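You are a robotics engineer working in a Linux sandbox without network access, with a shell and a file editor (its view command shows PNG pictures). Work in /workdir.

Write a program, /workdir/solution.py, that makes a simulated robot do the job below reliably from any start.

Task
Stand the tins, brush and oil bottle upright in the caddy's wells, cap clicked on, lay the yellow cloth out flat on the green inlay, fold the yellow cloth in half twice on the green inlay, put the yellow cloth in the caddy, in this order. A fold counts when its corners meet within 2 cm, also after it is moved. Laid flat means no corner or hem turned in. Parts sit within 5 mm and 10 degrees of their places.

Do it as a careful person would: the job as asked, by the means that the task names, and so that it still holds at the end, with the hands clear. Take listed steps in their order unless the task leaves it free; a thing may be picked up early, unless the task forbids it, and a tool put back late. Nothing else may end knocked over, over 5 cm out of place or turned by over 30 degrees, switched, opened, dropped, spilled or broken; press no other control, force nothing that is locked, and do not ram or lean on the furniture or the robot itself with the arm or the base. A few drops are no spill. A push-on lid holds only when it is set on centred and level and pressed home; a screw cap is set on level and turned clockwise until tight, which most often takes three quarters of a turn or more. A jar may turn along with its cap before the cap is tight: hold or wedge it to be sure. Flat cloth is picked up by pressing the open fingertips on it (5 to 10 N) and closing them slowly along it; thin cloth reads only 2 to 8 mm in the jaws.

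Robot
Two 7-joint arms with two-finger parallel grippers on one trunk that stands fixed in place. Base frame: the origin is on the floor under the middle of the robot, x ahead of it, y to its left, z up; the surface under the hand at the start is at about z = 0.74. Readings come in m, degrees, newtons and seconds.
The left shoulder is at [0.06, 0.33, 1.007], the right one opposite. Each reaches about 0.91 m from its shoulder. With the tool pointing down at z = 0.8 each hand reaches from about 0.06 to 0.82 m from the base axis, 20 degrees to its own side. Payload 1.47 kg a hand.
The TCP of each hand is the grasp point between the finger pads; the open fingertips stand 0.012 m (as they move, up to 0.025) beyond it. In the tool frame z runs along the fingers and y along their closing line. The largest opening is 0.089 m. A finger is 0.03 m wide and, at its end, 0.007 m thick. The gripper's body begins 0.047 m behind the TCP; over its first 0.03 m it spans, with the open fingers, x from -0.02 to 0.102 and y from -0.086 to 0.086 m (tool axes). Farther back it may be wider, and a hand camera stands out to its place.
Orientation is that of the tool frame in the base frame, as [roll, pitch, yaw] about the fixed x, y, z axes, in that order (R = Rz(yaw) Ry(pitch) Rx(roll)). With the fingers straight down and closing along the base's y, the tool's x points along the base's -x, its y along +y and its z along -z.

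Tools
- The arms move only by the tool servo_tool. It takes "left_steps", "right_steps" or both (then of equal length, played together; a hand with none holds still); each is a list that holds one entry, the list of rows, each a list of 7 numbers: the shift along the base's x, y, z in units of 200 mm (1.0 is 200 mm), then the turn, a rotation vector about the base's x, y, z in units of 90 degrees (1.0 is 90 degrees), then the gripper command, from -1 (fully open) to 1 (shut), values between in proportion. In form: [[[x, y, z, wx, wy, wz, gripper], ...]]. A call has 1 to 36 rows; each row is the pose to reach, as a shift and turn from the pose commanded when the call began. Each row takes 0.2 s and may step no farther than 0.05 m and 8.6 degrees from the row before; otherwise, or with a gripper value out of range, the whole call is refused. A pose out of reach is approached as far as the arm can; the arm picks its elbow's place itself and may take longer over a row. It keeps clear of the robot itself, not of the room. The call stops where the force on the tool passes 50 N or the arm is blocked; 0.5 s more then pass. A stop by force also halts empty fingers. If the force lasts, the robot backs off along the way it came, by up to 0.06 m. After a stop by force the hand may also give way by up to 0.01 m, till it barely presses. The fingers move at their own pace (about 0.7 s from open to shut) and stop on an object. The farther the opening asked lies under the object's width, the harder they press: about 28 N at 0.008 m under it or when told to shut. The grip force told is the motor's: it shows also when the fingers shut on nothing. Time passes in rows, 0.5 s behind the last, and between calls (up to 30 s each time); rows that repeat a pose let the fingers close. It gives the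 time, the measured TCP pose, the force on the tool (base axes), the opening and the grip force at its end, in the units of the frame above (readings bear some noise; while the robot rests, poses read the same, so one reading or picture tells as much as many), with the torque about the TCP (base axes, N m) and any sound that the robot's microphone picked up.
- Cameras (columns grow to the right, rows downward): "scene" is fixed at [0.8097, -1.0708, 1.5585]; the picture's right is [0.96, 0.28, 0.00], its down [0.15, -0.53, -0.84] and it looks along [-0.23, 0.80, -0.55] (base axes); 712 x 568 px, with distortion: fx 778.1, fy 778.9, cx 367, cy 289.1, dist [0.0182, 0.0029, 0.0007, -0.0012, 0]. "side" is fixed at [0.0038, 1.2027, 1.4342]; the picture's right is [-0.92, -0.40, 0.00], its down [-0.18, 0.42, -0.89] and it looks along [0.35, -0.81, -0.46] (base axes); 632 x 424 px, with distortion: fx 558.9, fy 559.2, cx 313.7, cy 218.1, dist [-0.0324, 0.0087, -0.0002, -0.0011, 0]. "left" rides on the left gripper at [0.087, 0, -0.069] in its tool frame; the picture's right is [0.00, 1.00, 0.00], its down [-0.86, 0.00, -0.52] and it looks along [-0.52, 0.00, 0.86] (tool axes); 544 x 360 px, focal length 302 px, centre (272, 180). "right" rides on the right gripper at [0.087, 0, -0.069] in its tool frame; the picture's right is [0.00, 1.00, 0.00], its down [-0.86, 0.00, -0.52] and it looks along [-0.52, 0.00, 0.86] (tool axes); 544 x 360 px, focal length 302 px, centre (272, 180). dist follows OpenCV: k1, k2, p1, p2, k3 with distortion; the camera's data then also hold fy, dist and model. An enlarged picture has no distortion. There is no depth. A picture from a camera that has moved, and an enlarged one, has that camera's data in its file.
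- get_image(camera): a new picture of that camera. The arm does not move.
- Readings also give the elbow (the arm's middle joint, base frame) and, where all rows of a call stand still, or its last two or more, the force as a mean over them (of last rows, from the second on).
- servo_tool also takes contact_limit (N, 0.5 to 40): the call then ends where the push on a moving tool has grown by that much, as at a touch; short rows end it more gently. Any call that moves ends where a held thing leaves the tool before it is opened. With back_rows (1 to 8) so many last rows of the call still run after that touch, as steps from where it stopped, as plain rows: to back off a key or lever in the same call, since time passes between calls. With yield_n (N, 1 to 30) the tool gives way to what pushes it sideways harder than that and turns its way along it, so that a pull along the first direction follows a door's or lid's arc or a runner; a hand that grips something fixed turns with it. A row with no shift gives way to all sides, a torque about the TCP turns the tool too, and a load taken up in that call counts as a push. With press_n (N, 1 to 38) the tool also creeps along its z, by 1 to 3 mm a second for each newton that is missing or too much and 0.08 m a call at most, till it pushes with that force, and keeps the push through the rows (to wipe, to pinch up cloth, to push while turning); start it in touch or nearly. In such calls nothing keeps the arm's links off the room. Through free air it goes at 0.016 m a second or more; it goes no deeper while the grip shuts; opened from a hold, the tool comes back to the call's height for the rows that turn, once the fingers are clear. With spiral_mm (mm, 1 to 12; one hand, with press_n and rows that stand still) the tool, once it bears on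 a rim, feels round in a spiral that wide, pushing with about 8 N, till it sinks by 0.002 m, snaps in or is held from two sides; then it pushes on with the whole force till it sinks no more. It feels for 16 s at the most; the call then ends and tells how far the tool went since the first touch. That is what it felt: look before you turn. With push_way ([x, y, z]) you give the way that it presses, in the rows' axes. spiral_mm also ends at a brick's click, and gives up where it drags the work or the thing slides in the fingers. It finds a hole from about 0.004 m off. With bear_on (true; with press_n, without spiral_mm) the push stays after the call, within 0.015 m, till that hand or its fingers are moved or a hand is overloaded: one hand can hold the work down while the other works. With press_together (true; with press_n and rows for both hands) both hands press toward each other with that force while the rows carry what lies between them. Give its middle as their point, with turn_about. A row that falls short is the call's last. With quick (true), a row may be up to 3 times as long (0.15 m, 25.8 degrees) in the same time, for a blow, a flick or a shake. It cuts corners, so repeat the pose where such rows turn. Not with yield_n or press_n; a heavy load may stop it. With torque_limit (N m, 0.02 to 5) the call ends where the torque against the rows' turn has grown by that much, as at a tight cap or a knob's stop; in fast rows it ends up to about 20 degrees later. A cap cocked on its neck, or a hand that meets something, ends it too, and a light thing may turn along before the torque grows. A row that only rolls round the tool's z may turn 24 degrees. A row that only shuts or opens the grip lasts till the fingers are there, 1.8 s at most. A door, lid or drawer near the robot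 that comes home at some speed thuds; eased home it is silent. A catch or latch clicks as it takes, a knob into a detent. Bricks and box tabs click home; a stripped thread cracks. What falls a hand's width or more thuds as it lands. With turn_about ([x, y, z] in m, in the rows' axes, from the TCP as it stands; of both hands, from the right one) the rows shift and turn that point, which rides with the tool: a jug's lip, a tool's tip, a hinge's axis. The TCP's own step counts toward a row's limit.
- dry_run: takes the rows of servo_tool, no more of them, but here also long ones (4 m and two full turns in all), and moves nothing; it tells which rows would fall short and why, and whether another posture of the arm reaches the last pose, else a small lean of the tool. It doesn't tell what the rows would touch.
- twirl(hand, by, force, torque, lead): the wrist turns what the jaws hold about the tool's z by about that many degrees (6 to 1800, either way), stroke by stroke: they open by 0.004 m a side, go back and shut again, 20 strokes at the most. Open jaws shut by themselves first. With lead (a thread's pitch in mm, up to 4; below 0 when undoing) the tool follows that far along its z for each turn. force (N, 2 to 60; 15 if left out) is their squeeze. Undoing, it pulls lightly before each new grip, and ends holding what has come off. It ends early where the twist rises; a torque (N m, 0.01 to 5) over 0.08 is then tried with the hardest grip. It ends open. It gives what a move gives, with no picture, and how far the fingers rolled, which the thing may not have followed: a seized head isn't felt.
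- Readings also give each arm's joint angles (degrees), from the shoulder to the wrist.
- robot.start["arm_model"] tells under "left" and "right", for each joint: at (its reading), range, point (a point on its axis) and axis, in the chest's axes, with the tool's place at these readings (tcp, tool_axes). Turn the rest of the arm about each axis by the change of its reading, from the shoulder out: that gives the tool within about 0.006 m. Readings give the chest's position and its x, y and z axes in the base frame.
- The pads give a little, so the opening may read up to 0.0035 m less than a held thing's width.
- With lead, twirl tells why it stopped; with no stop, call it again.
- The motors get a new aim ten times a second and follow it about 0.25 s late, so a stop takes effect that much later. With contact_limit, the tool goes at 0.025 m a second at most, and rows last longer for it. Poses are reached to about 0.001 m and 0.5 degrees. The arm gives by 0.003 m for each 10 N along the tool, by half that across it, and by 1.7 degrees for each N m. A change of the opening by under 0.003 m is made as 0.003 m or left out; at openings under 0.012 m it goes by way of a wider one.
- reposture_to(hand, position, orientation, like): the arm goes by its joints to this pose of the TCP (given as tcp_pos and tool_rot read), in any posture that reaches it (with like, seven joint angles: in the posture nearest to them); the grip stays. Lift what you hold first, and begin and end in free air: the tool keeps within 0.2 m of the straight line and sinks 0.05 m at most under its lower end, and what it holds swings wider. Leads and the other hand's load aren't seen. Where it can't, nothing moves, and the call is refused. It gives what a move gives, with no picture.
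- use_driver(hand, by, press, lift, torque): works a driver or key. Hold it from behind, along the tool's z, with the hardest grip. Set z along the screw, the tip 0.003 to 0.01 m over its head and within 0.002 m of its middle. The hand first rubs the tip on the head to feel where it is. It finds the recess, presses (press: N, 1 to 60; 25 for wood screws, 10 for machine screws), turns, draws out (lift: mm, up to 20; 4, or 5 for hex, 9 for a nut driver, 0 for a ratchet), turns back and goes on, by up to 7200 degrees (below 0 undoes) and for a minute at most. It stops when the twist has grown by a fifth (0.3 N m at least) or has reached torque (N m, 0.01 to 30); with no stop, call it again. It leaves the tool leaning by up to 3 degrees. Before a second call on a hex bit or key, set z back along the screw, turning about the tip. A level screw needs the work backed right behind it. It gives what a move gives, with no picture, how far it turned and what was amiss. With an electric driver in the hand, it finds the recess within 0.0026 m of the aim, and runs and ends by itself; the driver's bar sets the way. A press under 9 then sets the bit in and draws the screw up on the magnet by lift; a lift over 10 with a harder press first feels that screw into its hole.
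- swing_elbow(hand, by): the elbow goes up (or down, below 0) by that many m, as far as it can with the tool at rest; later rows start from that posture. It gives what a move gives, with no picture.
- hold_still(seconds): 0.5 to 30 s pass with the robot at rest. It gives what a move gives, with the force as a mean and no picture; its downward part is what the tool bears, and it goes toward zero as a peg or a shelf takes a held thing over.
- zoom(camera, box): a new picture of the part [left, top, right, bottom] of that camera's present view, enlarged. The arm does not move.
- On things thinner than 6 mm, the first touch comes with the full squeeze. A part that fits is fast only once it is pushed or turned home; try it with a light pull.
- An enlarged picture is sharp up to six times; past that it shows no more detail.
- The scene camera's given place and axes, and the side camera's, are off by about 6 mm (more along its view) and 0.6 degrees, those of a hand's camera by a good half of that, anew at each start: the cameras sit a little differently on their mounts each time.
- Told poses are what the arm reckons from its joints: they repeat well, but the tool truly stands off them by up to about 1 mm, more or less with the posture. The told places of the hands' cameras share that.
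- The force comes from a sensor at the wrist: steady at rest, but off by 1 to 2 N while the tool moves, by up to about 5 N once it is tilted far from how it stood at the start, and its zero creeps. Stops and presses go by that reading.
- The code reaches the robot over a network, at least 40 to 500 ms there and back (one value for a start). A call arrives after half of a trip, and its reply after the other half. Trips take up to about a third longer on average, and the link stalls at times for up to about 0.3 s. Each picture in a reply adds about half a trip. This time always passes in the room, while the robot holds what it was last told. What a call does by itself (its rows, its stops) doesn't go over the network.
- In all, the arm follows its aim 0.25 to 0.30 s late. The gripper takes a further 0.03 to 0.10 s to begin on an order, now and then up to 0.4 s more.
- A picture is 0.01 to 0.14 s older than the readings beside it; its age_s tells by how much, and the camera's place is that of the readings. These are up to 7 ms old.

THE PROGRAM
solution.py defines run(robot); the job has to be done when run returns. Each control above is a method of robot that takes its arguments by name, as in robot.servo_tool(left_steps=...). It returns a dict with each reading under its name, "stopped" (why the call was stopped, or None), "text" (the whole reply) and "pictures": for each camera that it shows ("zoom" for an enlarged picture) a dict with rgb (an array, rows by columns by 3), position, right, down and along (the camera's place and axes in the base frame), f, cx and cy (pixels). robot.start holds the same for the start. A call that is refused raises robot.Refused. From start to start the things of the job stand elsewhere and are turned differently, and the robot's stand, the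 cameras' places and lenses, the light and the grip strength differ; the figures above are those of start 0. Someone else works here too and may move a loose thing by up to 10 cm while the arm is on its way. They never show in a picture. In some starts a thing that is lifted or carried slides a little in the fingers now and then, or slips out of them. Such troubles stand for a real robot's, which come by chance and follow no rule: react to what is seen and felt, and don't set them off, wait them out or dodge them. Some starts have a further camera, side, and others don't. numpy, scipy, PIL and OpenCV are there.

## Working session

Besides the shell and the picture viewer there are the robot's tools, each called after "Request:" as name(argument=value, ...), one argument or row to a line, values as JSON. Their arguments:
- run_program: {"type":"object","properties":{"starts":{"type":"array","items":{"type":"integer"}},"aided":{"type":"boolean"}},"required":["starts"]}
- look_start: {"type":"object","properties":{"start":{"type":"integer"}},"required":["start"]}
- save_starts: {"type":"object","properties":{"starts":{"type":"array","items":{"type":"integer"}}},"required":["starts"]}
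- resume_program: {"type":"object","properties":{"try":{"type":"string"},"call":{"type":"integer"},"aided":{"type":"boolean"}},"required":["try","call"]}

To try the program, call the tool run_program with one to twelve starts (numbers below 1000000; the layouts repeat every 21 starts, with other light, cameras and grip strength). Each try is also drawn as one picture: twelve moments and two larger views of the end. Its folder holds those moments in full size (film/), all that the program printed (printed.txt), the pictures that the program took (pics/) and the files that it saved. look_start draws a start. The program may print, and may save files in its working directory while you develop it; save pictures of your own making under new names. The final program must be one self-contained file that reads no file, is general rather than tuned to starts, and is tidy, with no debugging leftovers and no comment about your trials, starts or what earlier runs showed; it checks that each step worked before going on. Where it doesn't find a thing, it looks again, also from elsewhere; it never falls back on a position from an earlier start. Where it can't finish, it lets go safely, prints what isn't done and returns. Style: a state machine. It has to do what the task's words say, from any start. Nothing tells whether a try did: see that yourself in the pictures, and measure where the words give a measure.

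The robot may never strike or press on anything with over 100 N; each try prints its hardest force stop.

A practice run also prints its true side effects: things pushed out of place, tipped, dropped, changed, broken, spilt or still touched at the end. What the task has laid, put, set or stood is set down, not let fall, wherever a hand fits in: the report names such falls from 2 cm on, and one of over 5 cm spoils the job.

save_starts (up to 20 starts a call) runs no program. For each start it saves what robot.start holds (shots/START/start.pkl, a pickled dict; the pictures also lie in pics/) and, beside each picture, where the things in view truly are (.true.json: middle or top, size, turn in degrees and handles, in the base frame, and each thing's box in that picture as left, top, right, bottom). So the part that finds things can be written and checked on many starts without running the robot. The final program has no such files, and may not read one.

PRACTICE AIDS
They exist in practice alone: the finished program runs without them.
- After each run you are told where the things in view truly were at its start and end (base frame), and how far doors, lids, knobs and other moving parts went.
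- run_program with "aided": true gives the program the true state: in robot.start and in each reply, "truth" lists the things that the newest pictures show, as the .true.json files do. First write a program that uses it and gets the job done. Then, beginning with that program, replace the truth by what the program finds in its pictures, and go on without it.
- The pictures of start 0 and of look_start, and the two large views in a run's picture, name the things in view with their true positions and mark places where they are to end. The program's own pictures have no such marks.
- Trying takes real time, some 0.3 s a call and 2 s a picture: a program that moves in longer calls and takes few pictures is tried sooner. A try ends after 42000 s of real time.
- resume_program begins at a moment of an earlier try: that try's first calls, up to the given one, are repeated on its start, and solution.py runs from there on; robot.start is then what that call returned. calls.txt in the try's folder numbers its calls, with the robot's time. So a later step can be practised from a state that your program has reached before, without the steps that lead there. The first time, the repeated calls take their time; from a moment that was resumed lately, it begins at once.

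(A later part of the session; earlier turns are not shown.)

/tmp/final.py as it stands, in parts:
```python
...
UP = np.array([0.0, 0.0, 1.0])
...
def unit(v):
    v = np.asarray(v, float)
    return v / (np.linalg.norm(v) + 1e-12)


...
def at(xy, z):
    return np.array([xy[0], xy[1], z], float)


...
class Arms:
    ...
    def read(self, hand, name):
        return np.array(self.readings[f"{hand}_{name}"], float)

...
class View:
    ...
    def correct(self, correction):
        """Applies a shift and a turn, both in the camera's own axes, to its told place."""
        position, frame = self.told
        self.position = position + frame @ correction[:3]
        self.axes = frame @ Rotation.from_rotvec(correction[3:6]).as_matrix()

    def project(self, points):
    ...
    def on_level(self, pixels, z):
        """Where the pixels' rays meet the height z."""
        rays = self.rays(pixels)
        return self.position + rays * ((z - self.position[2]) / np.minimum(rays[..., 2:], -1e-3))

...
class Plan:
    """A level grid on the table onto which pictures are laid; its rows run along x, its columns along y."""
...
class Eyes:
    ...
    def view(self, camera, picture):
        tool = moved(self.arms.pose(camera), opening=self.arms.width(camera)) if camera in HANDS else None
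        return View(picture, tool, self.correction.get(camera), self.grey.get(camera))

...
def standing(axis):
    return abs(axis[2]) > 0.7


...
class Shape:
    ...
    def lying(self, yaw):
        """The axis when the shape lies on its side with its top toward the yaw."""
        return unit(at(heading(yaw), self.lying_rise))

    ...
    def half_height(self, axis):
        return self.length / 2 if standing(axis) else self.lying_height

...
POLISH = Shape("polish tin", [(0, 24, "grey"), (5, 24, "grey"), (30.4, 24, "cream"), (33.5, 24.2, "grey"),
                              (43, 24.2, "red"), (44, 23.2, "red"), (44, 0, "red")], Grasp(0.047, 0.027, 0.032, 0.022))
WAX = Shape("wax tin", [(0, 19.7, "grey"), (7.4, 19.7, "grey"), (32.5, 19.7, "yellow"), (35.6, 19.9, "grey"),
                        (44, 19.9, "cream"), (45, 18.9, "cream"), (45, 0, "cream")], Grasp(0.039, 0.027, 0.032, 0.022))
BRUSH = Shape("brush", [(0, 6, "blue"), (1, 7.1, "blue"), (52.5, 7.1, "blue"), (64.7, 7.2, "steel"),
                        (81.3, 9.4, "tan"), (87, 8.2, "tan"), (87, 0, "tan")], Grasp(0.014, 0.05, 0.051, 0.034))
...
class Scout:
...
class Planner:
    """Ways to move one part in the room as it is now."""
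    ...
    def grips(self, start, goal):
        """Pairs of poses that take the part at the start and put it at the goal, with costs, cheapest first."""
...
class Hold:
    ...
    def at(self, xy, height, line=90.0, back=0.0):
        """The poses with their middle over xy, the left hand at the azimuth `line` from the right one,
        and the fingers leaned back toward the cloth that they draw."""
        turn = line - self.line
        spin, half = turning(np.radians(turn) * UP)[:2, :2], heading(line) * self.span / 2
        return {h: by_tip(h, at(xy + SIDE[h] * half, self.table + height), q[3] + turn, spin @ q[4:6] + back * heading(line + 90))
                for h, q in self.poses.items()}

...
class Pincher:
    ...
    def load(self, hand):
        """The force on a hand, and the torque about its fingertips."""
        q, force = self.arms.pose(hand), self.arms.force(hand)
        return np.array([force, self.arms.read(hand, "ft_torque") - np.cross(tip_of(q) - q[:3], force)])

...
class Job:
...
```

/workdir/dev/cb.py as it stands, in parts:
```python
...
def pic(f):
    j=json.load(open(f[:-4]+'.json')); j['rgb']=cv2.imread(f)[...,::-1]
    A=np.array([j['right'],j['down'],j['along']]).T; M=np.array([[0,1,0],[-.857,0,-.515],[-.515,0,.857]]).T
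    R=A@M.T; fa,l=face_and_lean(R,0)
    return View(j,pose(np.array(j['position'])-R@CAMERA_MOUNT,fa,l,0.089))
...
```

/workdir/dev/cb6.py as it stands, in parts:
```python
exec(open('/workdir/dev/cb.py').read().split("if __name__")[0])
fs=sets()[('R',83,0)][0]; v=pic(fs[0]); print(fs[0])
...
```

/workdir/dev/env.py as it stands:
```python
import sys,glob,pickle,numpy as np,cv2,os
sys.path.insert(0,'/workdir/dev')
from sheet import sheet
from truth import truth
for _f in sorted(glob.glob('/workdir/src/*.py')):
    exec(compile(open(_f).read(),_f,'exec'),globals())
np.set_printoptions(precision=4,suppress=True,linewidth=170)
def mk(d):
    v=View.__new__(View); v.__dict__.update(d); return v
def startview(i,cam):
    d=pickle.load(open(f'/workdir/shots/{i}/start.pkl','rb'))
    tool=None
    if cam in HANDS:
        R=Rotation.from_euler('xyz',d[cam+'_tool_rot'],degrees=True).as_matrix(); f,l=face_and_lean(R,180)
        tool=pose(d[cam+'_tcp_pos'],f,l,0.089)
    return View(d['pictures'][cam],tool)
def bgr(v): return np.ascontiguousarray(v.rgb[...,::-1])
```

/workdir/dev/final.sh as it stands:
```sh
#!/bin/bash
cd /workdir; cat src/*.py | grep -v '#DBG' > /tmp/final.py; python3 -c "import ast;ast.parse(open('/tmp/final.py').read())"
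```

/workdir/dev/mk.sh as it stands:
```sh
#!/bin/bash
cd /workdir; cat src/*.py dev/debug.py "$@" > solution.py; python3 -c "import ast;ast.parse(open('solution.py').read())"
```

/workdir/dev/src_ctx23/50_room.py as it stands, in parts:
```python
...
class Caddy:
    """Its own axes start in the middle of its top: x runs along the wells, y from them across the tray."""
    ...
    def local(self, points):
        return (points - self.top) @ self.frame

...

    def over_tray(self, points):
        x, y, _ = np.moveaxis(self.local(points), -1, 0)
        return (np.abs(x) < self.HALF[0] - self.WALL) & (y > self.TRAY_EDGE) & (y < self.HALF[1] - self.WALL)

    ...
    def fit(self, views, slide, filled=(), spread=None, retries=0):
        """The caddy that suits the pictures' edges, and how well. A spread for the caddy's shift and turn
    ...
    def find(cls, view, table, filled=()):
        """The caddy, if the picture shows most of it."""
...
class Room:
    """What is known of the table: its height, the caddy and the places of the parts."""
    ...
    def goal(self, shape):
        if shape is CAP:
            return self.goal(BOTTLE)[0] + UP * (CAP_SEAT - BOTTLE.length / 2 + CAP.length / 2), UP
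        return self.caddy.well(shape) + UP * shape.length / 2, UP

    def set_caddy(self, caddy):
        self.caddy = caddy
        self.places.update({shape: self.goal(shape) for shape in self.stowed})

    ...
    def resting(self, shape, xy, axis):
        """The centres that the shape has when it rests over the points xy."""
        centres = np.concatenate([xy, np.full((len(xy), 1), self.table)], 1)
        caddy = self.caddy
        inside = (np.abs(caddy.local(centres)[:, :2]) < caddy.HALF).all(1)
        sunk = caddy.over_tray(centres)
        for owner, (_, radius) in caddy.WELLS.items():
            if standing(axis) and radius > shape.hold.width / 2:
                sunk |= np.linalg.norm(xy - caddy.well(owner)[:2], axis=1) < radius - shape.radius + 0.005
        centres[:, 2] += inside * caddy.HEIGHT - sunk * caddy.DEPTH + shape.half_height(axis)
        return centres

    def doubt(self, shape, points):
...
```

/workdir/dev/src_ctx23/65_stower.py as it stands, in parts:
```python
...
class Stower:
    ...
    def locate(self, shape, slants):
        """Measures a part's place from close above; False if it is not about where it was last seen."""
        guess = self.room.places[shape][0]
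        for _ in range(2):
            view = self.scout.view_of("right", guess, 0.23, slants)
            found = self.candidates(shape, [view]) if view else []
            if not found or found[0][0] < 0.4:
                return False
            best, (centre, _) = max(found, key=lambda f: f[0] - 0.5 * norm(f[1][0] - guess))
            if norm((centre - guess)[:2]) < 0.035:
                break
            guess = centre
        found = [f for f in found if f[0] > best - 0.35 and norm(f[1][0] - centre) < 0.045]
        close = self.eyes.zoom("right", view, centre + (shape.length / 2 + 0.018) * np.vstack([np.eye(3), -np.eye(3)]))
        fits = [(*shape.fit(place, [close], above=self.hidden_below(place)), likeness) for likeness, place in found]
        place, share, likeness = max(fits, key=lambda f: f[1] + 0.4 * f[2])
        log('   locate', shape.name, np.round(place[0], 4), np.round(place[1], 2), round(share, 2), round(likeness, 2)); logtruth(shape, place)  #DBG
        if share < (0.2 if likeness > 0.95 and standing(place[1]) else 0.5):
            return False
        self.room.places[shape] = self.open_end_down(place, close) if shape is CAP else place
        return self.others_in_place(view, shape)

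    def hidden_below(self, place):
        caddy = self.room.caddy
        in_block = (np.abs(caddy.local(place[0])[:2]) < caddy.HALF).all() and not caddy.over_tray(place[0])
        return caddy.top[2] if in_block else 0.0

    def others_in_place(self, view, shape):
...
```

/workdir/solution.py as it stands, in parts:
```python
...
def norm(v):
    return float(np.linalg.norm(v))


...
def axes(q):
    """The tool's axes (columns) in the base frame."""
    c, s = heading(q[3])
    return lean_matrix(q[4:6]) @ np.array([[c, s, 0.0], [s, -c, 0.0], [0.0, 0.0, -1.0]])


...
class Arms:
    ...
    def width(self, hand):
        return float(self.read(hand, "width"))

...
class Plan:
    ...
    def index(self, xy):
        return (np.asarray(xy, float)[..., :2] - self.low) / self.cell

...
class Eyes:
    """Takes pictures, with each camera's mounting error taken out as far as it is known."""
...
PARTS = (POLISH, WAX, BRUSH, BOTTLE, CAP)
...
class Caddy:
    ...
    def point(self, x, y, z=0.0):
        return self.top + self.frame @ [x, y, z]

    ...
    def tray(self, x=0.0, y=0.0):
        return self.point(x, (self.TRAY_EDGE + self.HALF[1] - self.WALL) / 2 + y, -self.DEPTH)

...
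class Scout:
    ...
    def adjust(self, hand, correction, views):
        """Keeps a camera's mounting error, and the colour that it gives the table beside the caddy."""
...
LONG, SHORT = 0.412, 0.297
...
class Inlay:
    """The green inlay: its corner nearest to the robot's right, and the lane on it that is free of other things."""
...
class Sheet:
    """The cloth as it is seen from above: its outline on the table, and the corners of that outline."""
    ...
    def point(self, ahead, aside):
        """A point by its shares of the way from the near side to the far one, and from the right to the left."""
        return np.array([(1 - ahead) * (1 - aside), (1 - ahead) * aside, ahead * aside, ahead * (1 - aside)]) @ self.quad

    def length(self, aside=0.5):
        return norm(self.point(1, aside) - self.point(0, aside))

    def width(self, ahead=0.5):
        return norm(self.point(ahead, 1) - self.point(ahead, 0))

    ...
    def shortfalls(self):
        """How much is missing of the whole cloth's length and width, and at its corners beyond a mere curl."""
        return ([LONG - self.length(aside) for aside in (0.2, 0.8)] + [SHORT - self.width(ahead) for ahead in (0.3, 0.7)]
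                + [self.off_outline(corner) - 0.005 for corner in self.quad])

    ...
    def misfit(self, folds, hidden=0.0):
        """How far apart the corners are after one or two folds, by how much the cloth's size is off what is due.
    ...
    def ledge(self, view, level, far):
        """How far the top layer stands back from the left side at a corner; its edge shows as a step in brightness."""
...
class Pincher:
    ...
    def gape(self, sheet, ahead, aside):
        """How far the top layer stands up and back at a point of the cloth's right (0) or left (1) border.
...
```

```bash
cd /workdir; sed -n 1,210p src/20_camera.py | grep -n -A14 "^class View\|^class Eyes\|def zoom\|def look" | cut -c1-170; head -30 dev/cb.py; cat runs/129_start148/pics/326_zoom.json; ls runs/129_start149/pics | grep png | sed -n 200,260p | tr '\n' ' '; ls runs/129_start148/pics | grep png | sed -n 24,48p | tr '\n' ' '
```

```text
7:class View:
8-    """A picture together with the place of its camera."""
9-
10-    def __init__(self, picture, tool=None, correction=None, grey=None):
11-        self.rgb = np.ascontiguousarray(picture["rgb"])
12-        self.grey = usual_grey(self.rgb) if grey is None else grey
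13-        self.position = np.array(picture["position"], float)
14-        self.axes = np.array([picture["right"], picture["down"], picture["along"]], float).T
15-        self.focal = np.array([picture["f"], picture.get("fy", picture["f"])], float)
16-        self.centre = np.array([picture["cx"], picture["cy"]], float) - 0.5
17-        self.distortion = np.array(picture.get("dist", np.zeros(5)), float)
18-        self.tool = tool
19-        self.told = self.position, self.axes
20-        if correction is not None:
21-            self.correct(correction)
--
134:class Eyes:
135-    """Takes pictures, with each camera's mounting error taken out as far as it is known."""
136-
137-    def __init__(self, arms):
138-        self.arms = arms
139-        self.correction = {}
140-        self.grey = {}
141-
142-    def view(self, camera, picture):
143-        tool = moved(self.arms.pose(camera), opening=self.arms.width(camera)) if camera in HANDS else None
144-        return View(picture, tool, self.correction.get(camera), self.grey.get(camera))
145-
146:    def look(self, camera):
147-        return self.view(camera, self.arms.call("get_image", camera=camera)["pictures"][camera])
148-
149:    def zoom(self, camera, whole, points):
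150-        """An enlarged picture of the part of the view `whole` that holds the points."""
151-        height, width = whole.rgb.shape[:2]
152-        u = whole.project(points)
153-        size = np.clip(max(np.ptp(u[:, 0]) / width, np.ptp(u[:, 1]) / height), 1 / 6, 1)
154-        half = size * np.array([width, height]) / 2
155-        middle = np.clip((u.min(0) + u.max(0)) / 2, half, np.array([width, height]) - half)
156-        box = [int(round(v)) for v in (*(middle - half), *(middle + half))]
157-        return self.view(camera, self.arms.call("zoom", camera=camera, box=box)["pictures"]["zoom"])
158-
159-
160-def viewing(target, distance, face=0.0, slant=0.0, opening=WIDE):
161-    """The hand pose whose camera looks at the target; with no slant it looks straight down,
162-    with a positive one it stands off to the camera's side of the hand."""
163-    q = pose((0, 0, 0), face, 31.1 - slant, opening)
exec(open('/workdir/dev/env.py').read())
import re,json,time
log=lambda *a:None
def pic(f):
    j=json.load(open(f[:-4]+'.json')); j['rgb']=cv2.imread(f)[...,::-1]
    A=np.array([j['right'],j['down'],j['along']]).T; M=np.array([[0,1,0],[-.857,0,-.515],[-.515,0,.857]]).T
    R=A@M.T; fa,l=face_and_lean(R,0)
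    return View(j,pose(np.array(j['position'])-R@CAMERA_MOUNT,fa,l,0.089))
def sets():
    out={}
    for d in sorted(glob.glob('/workdir/runs/1[012]?_start*')):
        try: L=open(d+'/log.txt').read().split('\n')
        except: continue
        s=int(d.split('start')[1]); ims={'left':[],'right':[]}; P={h:sorted(glob.glob(f'{d}/pics/*_{h}.png'),key=lambda f:int(os.path.basename(f).split('_')[0]))[1:]+['none']*999 for h in HANDS}; n=0; cad=None
        for l in L:
            m=re.match(r"#(\d+) get_image .*'(left|right)'",l)
            if m: ims[m.group(2)].append(P[m.group(2)][len(ims[m.group(2)])])
            m=re.match(r'   caddy \[(.*?)\] (\S+) (\S+) \[(.*)\]',l)
            if m:
                cad=([float(x) for x in m.group(1).replace(',',' ').split()],float(m.group(2)))
                if m.group(4) and all(map(os.path.exists,ims['right'][-4:])): out[('R',s,n)]=(ims['right'][-4:],None,float(m.group(3))); n+=1
            m=re.match(r'   left (\d) (\S+)',l)
            if m and cad and all(map(os.path.exists,ims['left'][-2:])): out[('L',s,d.split('/')[-1][:3])]=(ims['left'][-2:],cad,float(m.group(2))); break
    return out
if __name__=='__main__':
    S=sets(); print(len(S))
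    for k,(fs,cad,sh) in sorted(S.items()):
        if sh>0.8: continue
        vs=[pic(f) for f in fs]
        if k[0]=='R':
{"position": [0.5771, 0.0532, 0.806], "right": [0.9999, 0.0147, 0.0026], "down": [0.0022, -0.317, 0.9485], "along": [0.0147, -0.9484, -0.317], "f": 580.1, "cx": 274.9, "cy": 313.6, "age_s": 0.031}1961_left.png 1963_left.png 196_zoom.png 1990_left.png 1992_left.png 1994_left.png 199_right.png 200_zoom.png 2014_left.png 2017_left.png 2044_left.png 2046_left.png 2048_left.png 205_right.png 2066_left.png 2068_left.png 206_zoom.png 2070_left.png 2096_left.png 2098_left.png 2100_left.png 2111_left.png 2113_left.png 2115_left.png 2126_left.png 2128_left.png 2130_left.png 213_right.png 214_zoom.png 2153_left.png 2154_zoom.png 2157_left.png 2158_zoom.png 2160_left.png 2161_zoom.png 2166_left.png 2167_zoom.png 2170_left.png 2171_zoom.png 218_right.png 219_zoom.png 2242_left.png 2243_zoom.png 2246_left.png 2247_zoom.png 2249_left.png 224_right.png 2250_zoom.png 2254_left.png 2255_zoom.png 2258_left.png 2259_zoom.png 225_zoom.png 2278_left.png 2279_zoom.png 2298_scene.png 2300_scene.png 2306_left.png 2307_zoom.png 2327_scene.png 2329_scene.png 065_zoom.png 073_right.png 074_zoom.png 077_right.png 078_zoom.png 082_right.png 083_zoom.png 092_right.png 096_right.png 098_right.png 099_zoom.png 104_right.png 105_zoom.png 112_right.png 115_right.png 118_right.png 119_zoom.png 123_right.png 125_zoom.png 129_right.png 133_right.png 135_right.png 136_zoom.png 141_right.png 142_zoom.png 
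```

```bash
cd /workdir; cat > dev/z1.py <<'E'
exec(open('/workdir/dev/cb.py').read().split('def sets')[0])
import sys
near={138:0.638,141:0.738,149:0.738}
for s in map(int,sys.argv[1:]):
    fs=sorted(glob.glob(f'runs/129_start{s}/pics/*.png'),key=lambda f:int(os.path.basename(f).split('_')[0]))
    T=[];out=[];last=-9
    plan=Plan((0.25,-0.45),(1.1,0.5),0.001)
    for i,f in enumerate(fs):
        if not f.endswith('left.png'): continue
        n=int(os.path.basename(f).split('_')[0]); j=json.load(open(f[:-4]+'.json'))
        if n==0 or j['position'][2]<1.17 or j['along'][2]>-0.9: continue
        if n-last<=3: last=n; continue
        last=n
        z=fs[i+1] if i+1<len(fs) and fs[i+1].endswith('zoom.png') else f
        im=cv2.resize(cv2.imread(z),(136,90),interpolation=cv2.INTER_AREA)
        cv2.putText(im,str(n),(0,10),0,0.4,(255,255,255),1); T.append(im)
    while len(T)%12: T.append(T[0]*0)
    cv2.imwrite(f'dev/z_{s}.png',np.vstack([np.hstack(T[k:k+12]) for k in range(0,len(T),12)]))
E
time python3 dev/z1.py 138 141 149
```

```text
real	0m3.513s
user	0m2.640s
sys	0m0.271s
```

View /workdir/dev/z_138.png

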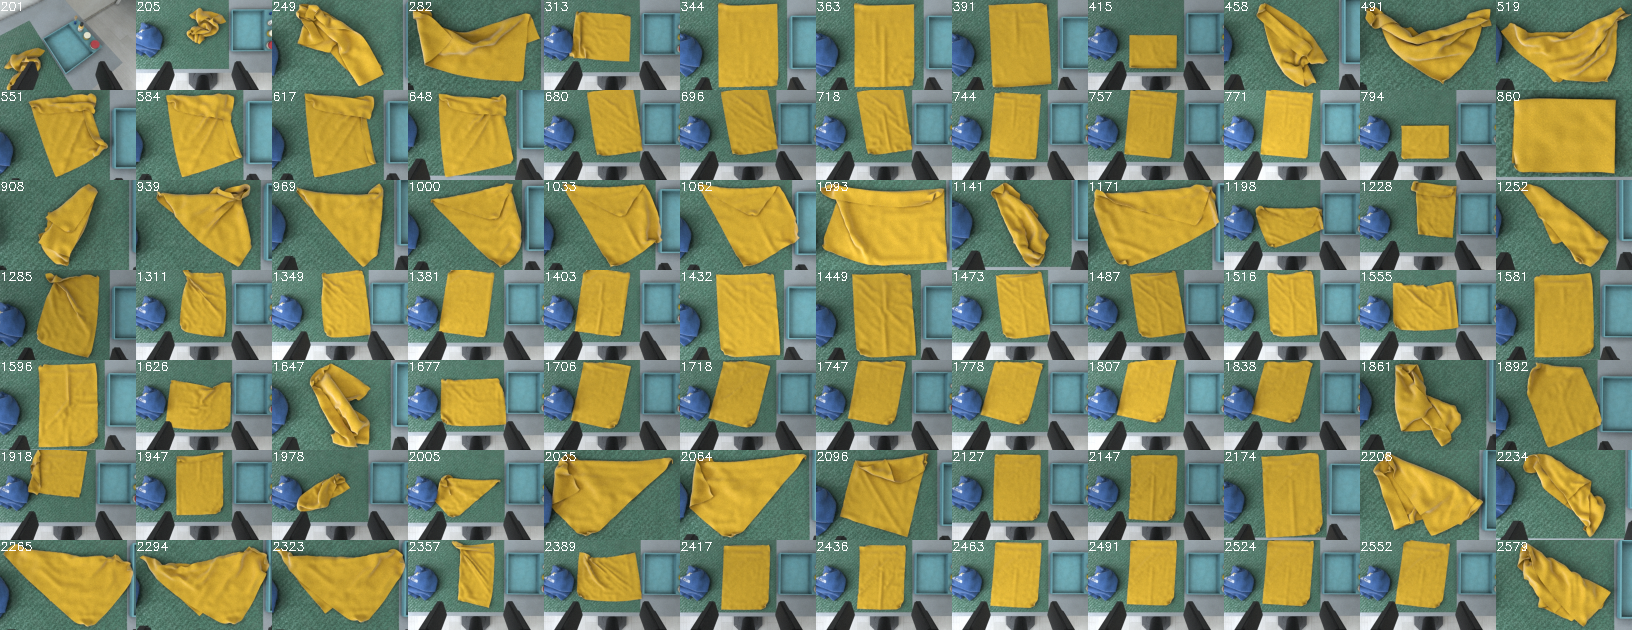

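View /workdir/dev/z_141.png

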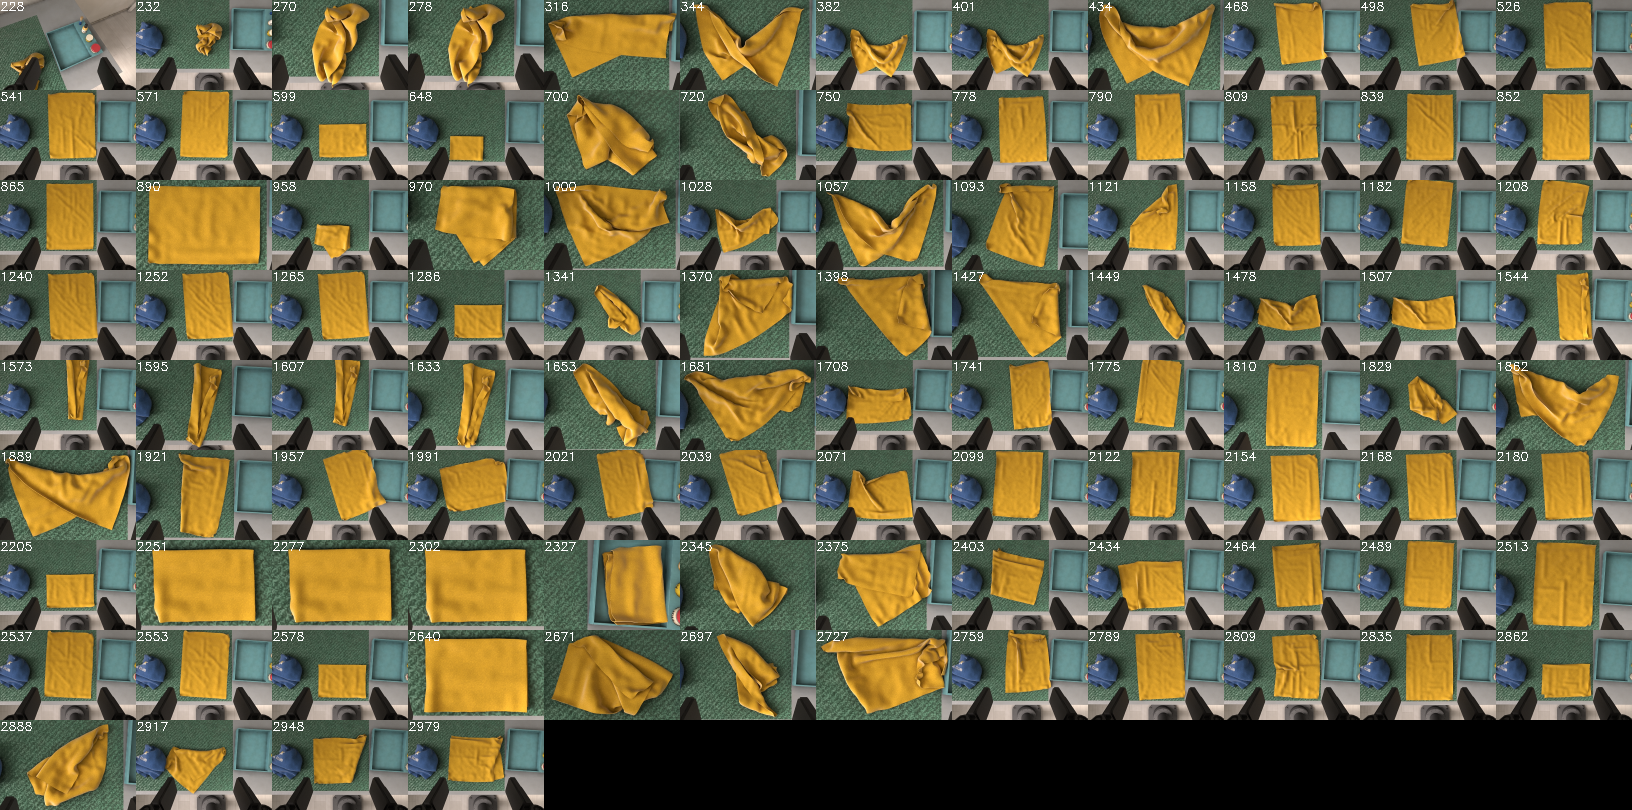

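View /workdir/dev/z_149.png

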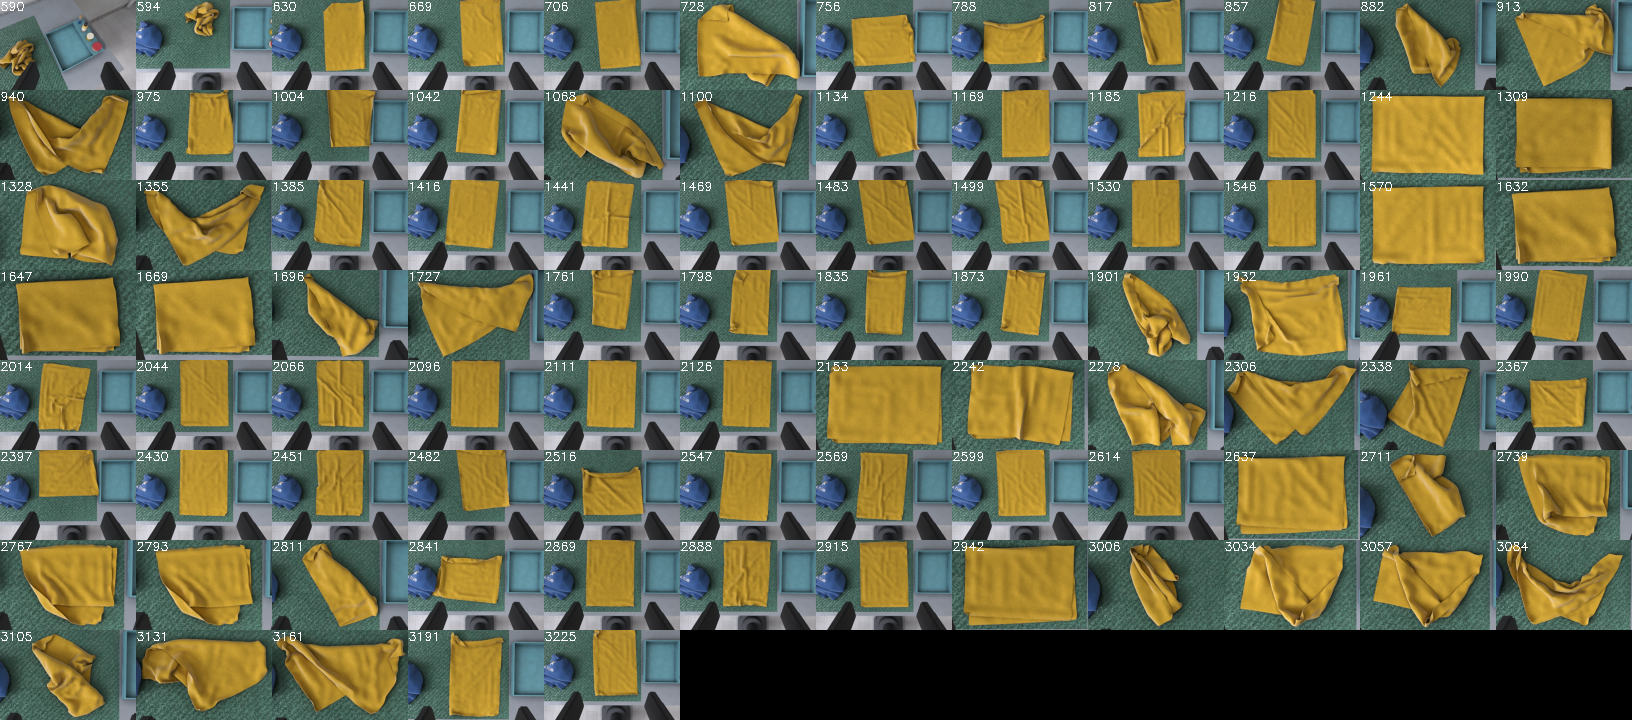

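```bash
cd /workdir; python3 - <<'E'
p='src/50_room.py'; s=open(p).read()
s=s.replace('''    def over_tray(self, points):
''','''    def covers(self, points):
        return (np.abs(self.local(points)[..., :2]) < self.HALF).all(-1)

    def over_tray(self, points):
''',1)
s=s.replace('''        inside = (np.abs(caddy.local(centres)[:, :2]) < caddy.HALF).all(1)
''','')
s=s.replace('''        centres[:, 2] += inside * caddy.HEIGHT - sunk * caddy.DEPTH + shape.half_height(axis)
        return centres
''','''        centres[:, 2] += caddy.covers(centres) * caddy.HEIGHT - sunk * caddy.DEPTH + shape.half_height(axis)
        return centres

    def propped(self, shape, place):
        """The lowest place that a lying shape can take over the same spot, leaning on the caddy's rim if that is under it."""
        caddy, way, options = self.caddy, at(unit(place[1][:2]), 0), []
        along = np.linspace(-0.5, 0.5, 60) * shape.length
        radii = np.interp(along, shape.heights[1:-1], shape.radii[1:-1])
        for c, s in map(heading, range(-42, 43)):
            under = at(place[0], 0) + np.outer(along * c + radii * s, way) + np.outer(along * s - radii * c, UP)
            ground = self.table + caddy.covers(under) * caddy.HEIGHT - caddy.over_tray(under) * caddy.DEPTH
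            options.append((at(place[0], (ground - under[:, 2]).max()), c * way + s * UP))
        return min(options, key=lambda o: o[0][2])
''',1)
open(p,'w').write(s)
p='src/65_stower.py'; s=open(p).read()
s=s.replace('''        place, share, likeness = max(fits, key=lambda f: f[1] + 0.4 * f[2])
''','''        fits += [(*self.fit_propped(shape, place, close), likeness) for likeness, place in found[:4]
                 if not standing(place[1]) and shape.length > 0.05 and abs(self.room.propped(shape, place)[1][2]) > 0.15]
        place, share, likeness = max(fits, key=lambda f: f[1] + 0.4 * f[2])
''',1)
s=s.replace('''    def hidden_below(self, place):
        caddy = self.room.caddy
        in_block = (np.abs(caddy.local(place[0])[:2]) < caddy.HALF).all() and not caddy.over_tray(place[0])
        return caddy.top[2] if in_block else 0.0
''','''    def fit_propped(self, shape, place, view):
        """The place of a long part that lies with one end up on the caddy's rim, and how well it suits the picture."""
        for _ in range(3):
            centre, axis = self.room.propped(shape, place)
            place, share = shape.fit((view.on_level(view.project(place[0]), centre[2]), axis), [view])
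        return place, share

    def hidden_below(self, place):
        caddy = self.room.caddy
        return caddy.top[2] if caddy.covers(place[0]) and not caddy.over_tray(place[0]) else 0.0
''',1)
open(p,'w').write(s)
E
cat > dev/z2.py <<'E'
exec(open('/workdir/dev/cb.py').read().split('def sets')[0])
logtruth=lambda *a:None
d='runs/129_start148/pics/'
fs=sorted(glob.glob(d+'*.png'))
R=[f for f in fs if f.endswith('right.png')][1:5]
vs=[pic(f) for f in R]
c=Caddy.find(vs[0],0.74); c,sh,corr=c.fit(vs,0.014,(),(0.014,0.014,0.0025,0.05)+Scout.MOUNTING,12); print(c.top,c.yaw,sh)
room=Room(); room.stowed=[POLISH,WAX]; room.set_caddy(c); room.table=c.top[2]-c.HEIGHT
log=print
class S: pass
for a,b in (('077','078'),('098','099'),('118','119'),('135','136')):
    v,z=pic(d+a+'_right.png'),pic(d+b+'_zoom.png'); v.correct(corr); z.correct(corr); v.grey=z.grey=vs[0].grey
    sc=S(); sc.arms=None; sc.room=room; sc.eyes=S(); sc.eyes.zoom=lambda *a:z; sc.view_of=lambda *a:v
    st=Stower(sc); room.places[BRUSH]=(np.array([0.581,-0.065,0.752]),BRUSH.lying(90))
    t=time.time(); print(a,st.locate(BRUSH,(0,)),round(time.time()-t,1))
P=Planner(room,BRUSH); t=time.time(); g=P.grips(room.places[BRUSH],room.goal(BRUSH)); print(len(g),[(round(x[0],1),x[2].round(3).tolist()) for x in g[:3]],time.time()-t)
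E
time python3 dev/z2.py
```

```text
[ 0.6492 -0.1705  0.7664] 0.014831100607663033 0.9600313479623824
   locate brush [0.4719 0.0466 0.7487] [0.84 0.54 0.03] 0.92 0.95
077 True 0.2
   locate brush [ 0.5819 -0.0676  0.7658] [0.09 0.94 0.33] 0.89 0.97
098 True 0.4
   locate brush [ 0.5819 -0.0672  0.7658] [0.09 0.94 0.33] 0.88 0.96
118 True 0.6
   locate brush [ 0.5821 -0.067   0.7658] [0.09 0.94 0.33] 0.89 0.97
135 True 0.5
272 [(np.float64(1.7), [0.583, -0.062, 0.792, 84.754, -2.103, -22.904, 0.036]), (np.float64(1.7), [0.583, -0.062, 0.792, 84.754, -2.103, -22.904, 0.036]), (np.float64(1.8), [0.583, -0.062, 0.792, 84.754, -2.103, -22.904, 0.036])] 0.7304182052612305
real	0m4.941s
user	0m4.998s
sys	0m0.113s
```

```bash
cd /workdir; cat > dev/lab24.py <<'E'
Job.PATIENCE=0
E
dev/mk.sh dev/lab24.py
```

```text
(no output)
```

Request:
resume_program(
  try="129_start148",
  call=69,
  aided=false,
)

```text
start 148: the program ran to its end; ended at 521 s after 203 calls; force stops 0; side effects: none; picture: runs/130_start148/film.png
truly, at the start (base frame, m): polish tin middle [0.452, -0.123, 0.762], turned -169.0 degrees; wax tin middle [0.474, -0.237, 0.762], turned -139.0 degrees; oil bottle middle [0.457, -0.323, 0.782], turned -27.0 degrees; dusting brush middle [0.471, 0.048, 0.748], turned 33.0 degrees; black bottle cap middle [0.405, -0.233, 0.749], turned 4.0 degrees; yellow cloth middle [0.657, 0.104, 0.759], its own corners [[0.609, 0.146, 0.741], [0.543, 0.116, 0.759], [0.728, 0.013, 0.743], [0.719, 0.21, 0.745]], 24% lying open; green inlay top [0.688, 0.327, 0.74], turned -90.0 degrees; caddy top [0.648, -0.138, 0.745], turned -90.0 degrees; caddy middle [0.648, -0.17, 0.753], turned -90.0 degrees; blue t-shirt middle [0.594, 0.482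, 0.762], its own corners (two of the hem, then the upper outer ends) [[0.544, 0.459, 0.743], [0.599, 0.488, 0.742], [0.627, 0.42, 0.741], [0.551, 0.597, 0.741]], the middle of its top edge [0.64, 0.517, 0.742], 22% lying open
truly, at the end (base frame, m): polish tin middle [0.562, -0.266, 0.767], turned -170.0 degrees; wax tin middle [0.631, -0.269, 0.767], turned -144.0 degrees; oil bottle middle [0.693, -0.269, 0.787], turned -27.0 degrees; dusting brush middle [0.749, -0.272, 0.789], turned 44.0 degrees; black bottle cap middle [0.693, -0.269, 0.822], turned 94.0 degrees; yellow cloth middle [0.657, 0.104, 0.759], its own corners [[0.609, 0.146, 0.741], [0.543, 0.116, 0.759], [0.728, 0.013, 0.743], [0.719, 0.21, 0.745]], 24% lying open; green inlay top [0.688, 0.327, 0.74], turned -90.0 degrees; caddy top [0.653, -0.139, 0.745], turned -91.0 degrees; blue t-shirt middle [0.594, 0.482, 0.762], its own corners (two of the hem, then the upper outer ends) [[0.544, 0.459, 0.743], [0.599, 0.488, 0.742], [0.627, 0.42, 0.741], [0.551, 0.597, 0.741]], the middle of its top edge [0.64, 0.517, 0.742], 22% lying open
Setback: the brush does not go home
Not done: the cloth is not folded and in the caddy.
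```

```bash
cd /workdir; dev/final.sh; cp /tmp/final.py solution.py; d=$(ls -td runs/* | head -1); echo $d; grep -E "=====|locate|TROUBLE|hover|held|CHECK|left [0-9]|inlay" $d/log.txt | cut -c1-140
```

```text
runs/130_start148
===== get_ready None 0
===== next_part None 12
===== search_part polish tin 12
===== locate_part polish tin 17
   locate polish tin [ 0.5601 -0.2682  0.768 ] [0. 0. 1.] 1.0 0.99
===== check_part polish tin 20
   CHECK [-0.2  0.4  0. ] [ 0.004 -0.005  1.   ] 0.6869565217391305
===== next_part polish tin 23
===== locate_part wax tin 23
   locate wax tin [ 0.6295 -0.2689  0.7685] [ 0. -0.  1.] 1.0 0.77
===== check_part wax tin 26
   CHECK [ 0.1 -0.3 -0. ] [-0.004 -0.002  1.   ] 0.9
===== next_part wax tin 29
===== locate_part brush 29
   locate brush [ 0.5818 -0.0672  0.7665] [0.09 0.94 0.33] 0.89 0.95
===== take_part brush 32
   hover [-0.1 -0.2  0. ] 0.2 0.96
===== carry_part brush 39
   held [-0.6  0.  -0.9] 0.2 0.97
===== put_part brush 42
TROUBLE the brush does not go home
===== search_part brush 67
===== locate_part brush 72
   locate brush [ 0.582  -0.0657  0.7665] [0.15 0.93 0.33] 0.9 0.94
===== take_part brush 75
   hover [-0.3  0.5  0. ] 0.4 0.75
===== carry_part brush 82
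   held [-0.9  0.  -1.6] 0.7 0.43
===== put_part brush 85
===== check_part brush 95
   CHECK [-0.4 -0.6 -0. ] [-0.001  0.005  1.   ] 0.8431372549019608
===== next_part brush 98
===== locate_part oil bottle 98
   locate oil bottle [ 0.4575 -0.3242  0.7827] [-0.  0.  1.] 0.96 0.94
===== take_part oil bottle 101
   hover [-0.2 -0.1  0. ] 0.0 0.93
===== carry_part oil bottle 107
   held [-0.3  0.   0.5] 0.3 0.82
===== put_part oil bottle 110
===== check_part oil bottle 117
   CHECK [ 1.3 -1.2 -0. ] [-0.005 -0.008  1.   ] 0.92
===== next_part oil bottle 120
===== locate_part bottle cap 120
   locate bottle cap [ 0.4065 -0.2345  0.7499] [-1.   -0.07 -0.  ] 0.98 0.86
===== take_part bottle cap 126
   hover [-0.1  0.2  0. ] 0.1 0.99
===== carry_part bottle cap 132
   held [0.1 0.  0.3] 0.2 0.69
===== put_part bottle cap 135
===== locate_part bottle cap 139
   locate bottle cap [ 0.65   -0.1418  0.7549] [-1.    0.01 -0.  ] 1.0 0.8
===== take_part bottle cap 146
   hover [-0.4 -0.1  0. ] 0.0 1.0
===== carry_part bottle cap 156
   held [-1.   0.  -1.2] 0.4 0.56
===== put_part bottle cap 160
===== check_part bottle cap 164
   CHECK [ 0.6 -0.4  0.1] [-0.002  0.003  1.   ] 1.0
===== click_cap bottle cap 167
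===== check_part bottle cap 172
   CHECK [ 2.1 -1.8 -1. ] [-0.001 -0.001  1.   ] 1.0
===== next_part bottle cap 175
===== check_caddy None 175
===== find_inlay None 190
   left 2 0.8391608391608392 [ 0.00129021  0.0002421  -0.00777578 -0.00022654  0.00164223  0.0016803 ]
   inlay 0.41100000000000003 -0.02899999999999997 0.392 207 [ 0.65336627 -0.17228666  0.76696008] -1.0838186725549481 [0.001290208981243893,
===== look_at_cloth None 198
===== finish None 202
```

```bash
cd /workdir; cp solution.py dev/final_130.py; cat > dev/z3.py <<'E'
exec(open('/workdir/dev/cb.py').read().split('def sets')[0])
import sys,pickle
G=[]
keep=lambda *a:None
def loggape(rise,back,point,shifts): G.append((rise,back))
class S: pass
def flow(s):
    d=f'runs/129_start{s}/pics/'
    num=lambda f:int(os.path.basename(f).split('_')[0])
    fs=[f for f in sorted(glob.glob(d+'*.png'),key=num) if num(f)>0 and 'scene' not in f]
    room=Room(); eyes=Eyes(None); sc=Scout(None,eyes,room)
    vs=[pic(f) for f in [f for f in fs if f.endswith('right.png')][:4]]
    c=Caddy.find(vs[0],0.74); c,sh,corr=c.fit(vs,0.014,(),(0.014,0.014,0.0025,0.05)+Scout.MOUNTING,12)
    room.stowed=list(PARTS); room.set_caddy(c); room.table=c.top[2]-c.HEIGHT; sc.adjust('right',corr,vs)
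    L=[f for f in fs if f.endswith('left.png')]; vs=[pic(f) for f in L[:2]]
    _,sh2,corr=c.fit(vs,0.014,room.stowed,(0.0002,)*4+Scout.MOUNTING,60); sc.adjust('left',corr,vs)
    def V(f,h):
        v=pic(f); v.correct(eyes.correction[h]); v.grey=eyes.grey[h]; return v
    inlay=Inlay.find(V(L[2],'left'),room.table); level=room.table+0.002
    plan=Plan((inlay.near-0.1,inlay.right-0.3),(inlay.near+0.62,inlay.right+0.6),0.001)
    i=fs.index(L[3]); out=[f'{s} ({sh:.2f},{sh2:.2f}) near {inlay.near:.2f} right {inlay.right:.2f}:']; sheet=None; rec=[]
    while i<len(fs):
        f=fs[i]; h='left' if 'left' in f else 'right'; v=V(f,h); zoomed=i+1<len(fs) and 'zoom' in fs[i+1]
        dist=(v.position[2]-level)/-v.axes[2,2]
        if h=='left' and dist>0.44:
            views=[v]; i+=1
            if zoomed: views.insert(0,V(fs[i],h)); i+=1
            sheet=Sheet.find(views,plan,level)
            while not zoomed and not (sheet and sheet.whole) and len(views)<5 and i<len(fs) and 'left' in fs[i] and num(fs[i])-num(fs[i-1])<5:
                views.append(V(fs[i],h)); i+=1; sheet=Sheet.find(views,plan,level)
            a=sheet.area/LONG/SHORT; t=f' {a*100:.0f}'
            if a>0.95: t+=('F' if sheet.flat else 'f' if sheet.foldable else str([round(x*1000) for x in sheet.shortfalls()]).replace(' ',''))+f's{sheet.skew*1000:.0f}'
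            for k in (1,2):
                if sheet.misfit(k)<0.06: t+=f'<#{num(f)} m{k}={sheet.misfit(k)*1000:.0f} L{sheet.length(.1)*1000:.0f},{sheet.length(.9)*1000:.0f} W{sheet.width(.1)*1000:.0f},{sheet.width(.9)*1000:.0f}>'
            out.append(t); rec.append((num(f),sheet.border,sheet.area))
        elif zoomed and i+3<len(fs) and 'zoom' in fs[i+3]:
            q=[V(x,h) for x in fs[i:i+4]]; k=S(); k.arms=None; k.room=room; k.eyes=S(); k.park=lambda *a:None
            it=iter(q); k.view_of=k.eyes.zoom=lambda *a:next(it)
            aim=(v.position+dist*v.axes[:,2])[:2]
            w=min(((a,b) for a in (0,0.3,1) for b in (0,1)),key=lambda p:norm(sheet.point(*p)-aim))
            g=Pincher(k).gape(sheet,*w); out.append(f' g#{num(f)}{w}={g*1000:.0f}({G[-1][0]*1000:.0f},{G[-1][1]*1000:.0f})'.replace(', ',',')); i+=4
        else:
            i+=1
            if h=='right':
                t=Sheet.find([v],Plan(c.top[:2]-0.25,c.top[:2]+0.3,0.001),c.tray()[2]+0.004)
                if t and c.over_tray(at(t.middle,0)): sheet=t; out.append(f' TRAY#{num(f)} m={t.misfit(2,0.01)*1000:.0f} ledge={[round(1000*t.ledge(v,c.tray()[2]+0.004,k)) for k in (0,1)]}')
    print(''.join(out),flush=True)
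for s in sys.argv[1:]: flow(int(s))
E
time (OMP_NUM_THREADS=1 python3 dev/z3.py 138 141 139 140 142 > /tmp/a.txt 2>&1 & OMP_NUM_THREADS=1 python3 dev/z3.py 149 147 145 143 144 146 > /tmp/b.txt 2>&1; wait); cat /tmp/a.txt /tmp/b.txt
```

```text
138 (0.99,0.92) near 0.36 right -0.18: 23 30 43 85 97Fs-5 96[12,12,6,5,4,-1,-2,-5]s-7 100Fs0 51<#415 m1=5 L208,207 W297,299> g#420(0,0)=20(20,1) g#429(0,1)=12(9,8) 36 30 43 64 67 70 73 99[0,-2,2,3,2,11,0,2]s11 98[2,-1,4,3,2,12,0,4]s12 97[3,3,10,6,-1,9,0,5]s12 99Fs-9 100Fs-4 100Fs-2 51<#794 m1=3 L209,208 W298,298> g#799(0,0)=8(7,2) g#808(0,1)=11(11,1) 26<#860 m2=4 L151,153 W213,209> g#865(0,1)=26(25,7) 20 41 46 57 72 74 72 34 65 66 67 66 31 82 86 94 99fs-8 97[4,4,3,6,9,-1,21,-3]s-4 99[3,-1,-1,3,1,21,-4,2]s14 97[3,1,3,7,1,21,-5,5]s11 96[19,3,-1,1,3,21,4,-4]s26 97[19,0,-1,2,5,22,2,-3]s33 95[10,21,1,5,1,21,-2,6]s-4 94 98[3,4,2,5,21,0,2,5]s-12 94 92 42 94 97[-5,26,0,0,23,-1,-4,8]s-37 96[-9,26,2,1,23,-2,-2,13]s-47 94 92 92 90 33 80 78 89 34 50 51 56 70 99[-4,-6,5,5,20,1,2,1]s-5 97[-3,2,8,7,22,0,1,3]s-8 98[-3,1,5,6,20,0,-3,4]s-10 43 33 61 52 54 67 90 97[7,8,3,4,19,-2,-3,2]s-19 95 97[2,8,4,5,20,-3,-1,-1]s-15 98[2,4,4,5,20,-3,2,2]s-17 98[0,6,3,4,20,-3,4,0]s-16 97[3,4,3,7,23,-2,10,-5]s-12 33
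141 (0.97,0.60) near 0.45 right -0.08: 17 33 33 48 46 51 51 49 87 89 101Fs-0 99Fs-1 101Fs-3 51<#599 m1=5 L207,210 W300,298> g#604(0,0)=17(14,10) g#612(0,1)=17(17,1) 27<#648 m2=7 L155,152 W212,212> g#654(0,0)=25(25,1) 26<#700 m2=58 L131,172 W196,250> 27 95[116,133,-110,-104,13,8,-2,-1]s9 98Fs-0 99Fs-1 94 99Fs11 101Fs3 101Fs0 51<#890 m1=3 L208,209 W300,298> g#894(0,0)=9(9,2) g#903(0,1)=21(20,4) 30 31 31 58 54 47 79 72 93 100Fs-8 92 99Fs4 99Fs9 101Fs1 52<#1286 m1=5 L208,211 W300,300> g#1291(0,0)=11(11,2) g#1299(0,1)=28(26,10) 35 50 49 52 32 57 61 69 40 39 41 41 32 47 70 81 85 84 41 51 51 69 94 93 97[9,-6,1,4,8,14,1,35]s-6 95 87 100[-7,0,1,4,14,3,-4,0]s-14 98[0,3,6,6,11,2,-3,0]s-21 100Fs7 100Fs6 101Fs1 52<#2205 m1=5 L209,211 W299,300> g#2210(0,0)=13(13,2) g#2218(0,1)=25(25,5) 26<#2251 m2=3 L150,151 W211,212> g#2255(0,1)=23(23,2) 26<#2277 m2=3 L150,151 W211,212> 26<#2302 m2=3 L150,151 W211,210> TRAY#2323 m=2 ledge=[0, 22] 27<#2327 m2=14 L217,203 W156,157> 28 56 73 94 93 101Fs-4 99Fs-5 100Fs-8 101Fs-1 52<#2578 m1=4 L210,209 W299,301> g#2583(0,0)=12(12,2) g#2591(0,1)=22(21,4) 27<#2640 m2=4 L152,152 W213,211> g#2644(0,1)=28(28,3) 40 31 44 81 99Fs6 92 100Fs2 52<#2862 m1=17 L205,210 W313,300> 38 56 68 64 76
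139 (0.99,0.89) near 0.41 right -0.08: 18 34 49 77 81 100Fs4 98Fs4 100Fs-14 101Fs-1 51<#462 m1=4 L208,208 W299,298> 51<#465 m1=2 L209,209 W299,297> g#468(0,0)=5(2,5) g#476(0,1)=1(0,1) 26<#509 m2=2 L151,151 W211,211> g#514(0,0)=4(4,1) 26<#525 m2=3 L152,152 W212,211> TRAY#549 m=2 ledge=[0, 0] g#552(0,1)=6(6,1)
140 (0.99,0.94) near 0.36 right -0.13: 21 53 73 79 86 89 98Fs-8 99Fs-7 94 100Fs-4 100Fs-1 76 51<#509 m1=5 L207,209 W299,298> g#514(0,0)=4(4,2) g#522(0,1)=14(13,6) 26<#555 m2=2 L150,150 W211,209> g#559(0,1)=15(15,1) 26<#571 m2=3 L150,150 W211,209> TRAY#593 m=1 ledge=[0, 0] g#596(1,1)=13(13,3)
142 (0.94,0.83) near 0.41 right -0.13: 21 41 50 47 92 96[0,-4,10,15,3,0,3,-2]s11 94 96[-2,-4,13,17,1,0,-2,-1]s4 g#481(0.3,0)=14(12,7) g#489(0.3,1)=1(0,1) 99Fs-8 100fs8 93 100Fs13 99Fs0 51<#638 m1=6 L209,208 W303,294> g#643(0,0)=10(8,7) g#652(0,1)=5(5,1) 27<#685 m2=5 L153,151 W211,212> g#690(0,0)=3(3,2) 27<#701 m2=5 L153,150 W211,213> TRAY#725 m=8 ledge=[6, 0] g#728(0,1)=8(8,1)
149 (0.91,0.73) near 0.45 right -0.14: 20 84 84 86 49 90 80 77 77 40 54 48 83 79 80 44 47 95[2,-3,22,3,-5,7,-4,32]s-25 99Fs-15 92 100Fs-2 51<#1244 m1=7 L208,206 W301,299> g#1248(0,0)=12(12,1) g#1256(0,1)=20(19,5) 27<#1309 m2=25 L154,164 W207,208> 37 39 96[-1,11,3,14,5,10,8,3]s8 100Fs-6 95 96[28,8,-3,-2,4,7,7,-2]s31 97[26,-3,-2,-2,4,8,19,4]s47 94 100Fs-4 101Fs-2 51<#1570 m1=6 L208,208 W302,297> g#1574(0,0)=13(11,7) g#1582(0,1)=14(14,1) 26<#1632 m2=12 L157,147 W214,211> g#1636(0,0)=18(17,5) 26<#1647 m2=12 L157,147 W214,210> 27<#1669 m2=20 L161,149 W211,211> 34 54 67 78 75 75 33 72 84 100Fs-2 91 100Fs-0 94 99Fs-4 100Fs-5 99Fs-4 52<#2153 m1=13 L210,206 W309,298> g#2157(0,0)=16(11,12) g#2166(0,1)=20(20,2) 49<#2242 m1=17 L210,203 W293,287> g#2246(0,0)=26(15,21) g#2254(0,1)=18(18,4) 45 53 70 80 83 100Fs6 94 90 81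 100Fs-10 97Fs-17 99Fs-7 98Fs-2 52<#2637 m1=13 L206,212 W308,292> g#2641(0,0)=21(17,12) g#2649(0,1)=7(7,0) 38 53 53 54 43 84 99Fs0 93 97Fs1 52<#2942 m1=14 L206,212 W310,297> g#2946(0,0)=24(19,15) g#2954(0,1)=3(3,0) 22 42 40 40 39 46 50 76 89
Traceback (most recent call last):
  File "/workdir/dev/z3.py", line 48, in <module>
    for s in sys.argv[1:]: flow(int(s))
                           ~~~~^^^^^^^^
  File "/workdir/dev/z3.py", line 13, in flow
    c=Caddy.find(vs[0],0.74); c,sh,corr=c.fit(vs,0.014,(),(0.014,0.014,0.0025,0.05)+Scout.MOUNTING,12)
                                        ^^^^^
AttributeError: 'NoneType' object has no attribute 'fit'
real	2m4.730s
user	2m42.793s
sys	0m14.620s
```

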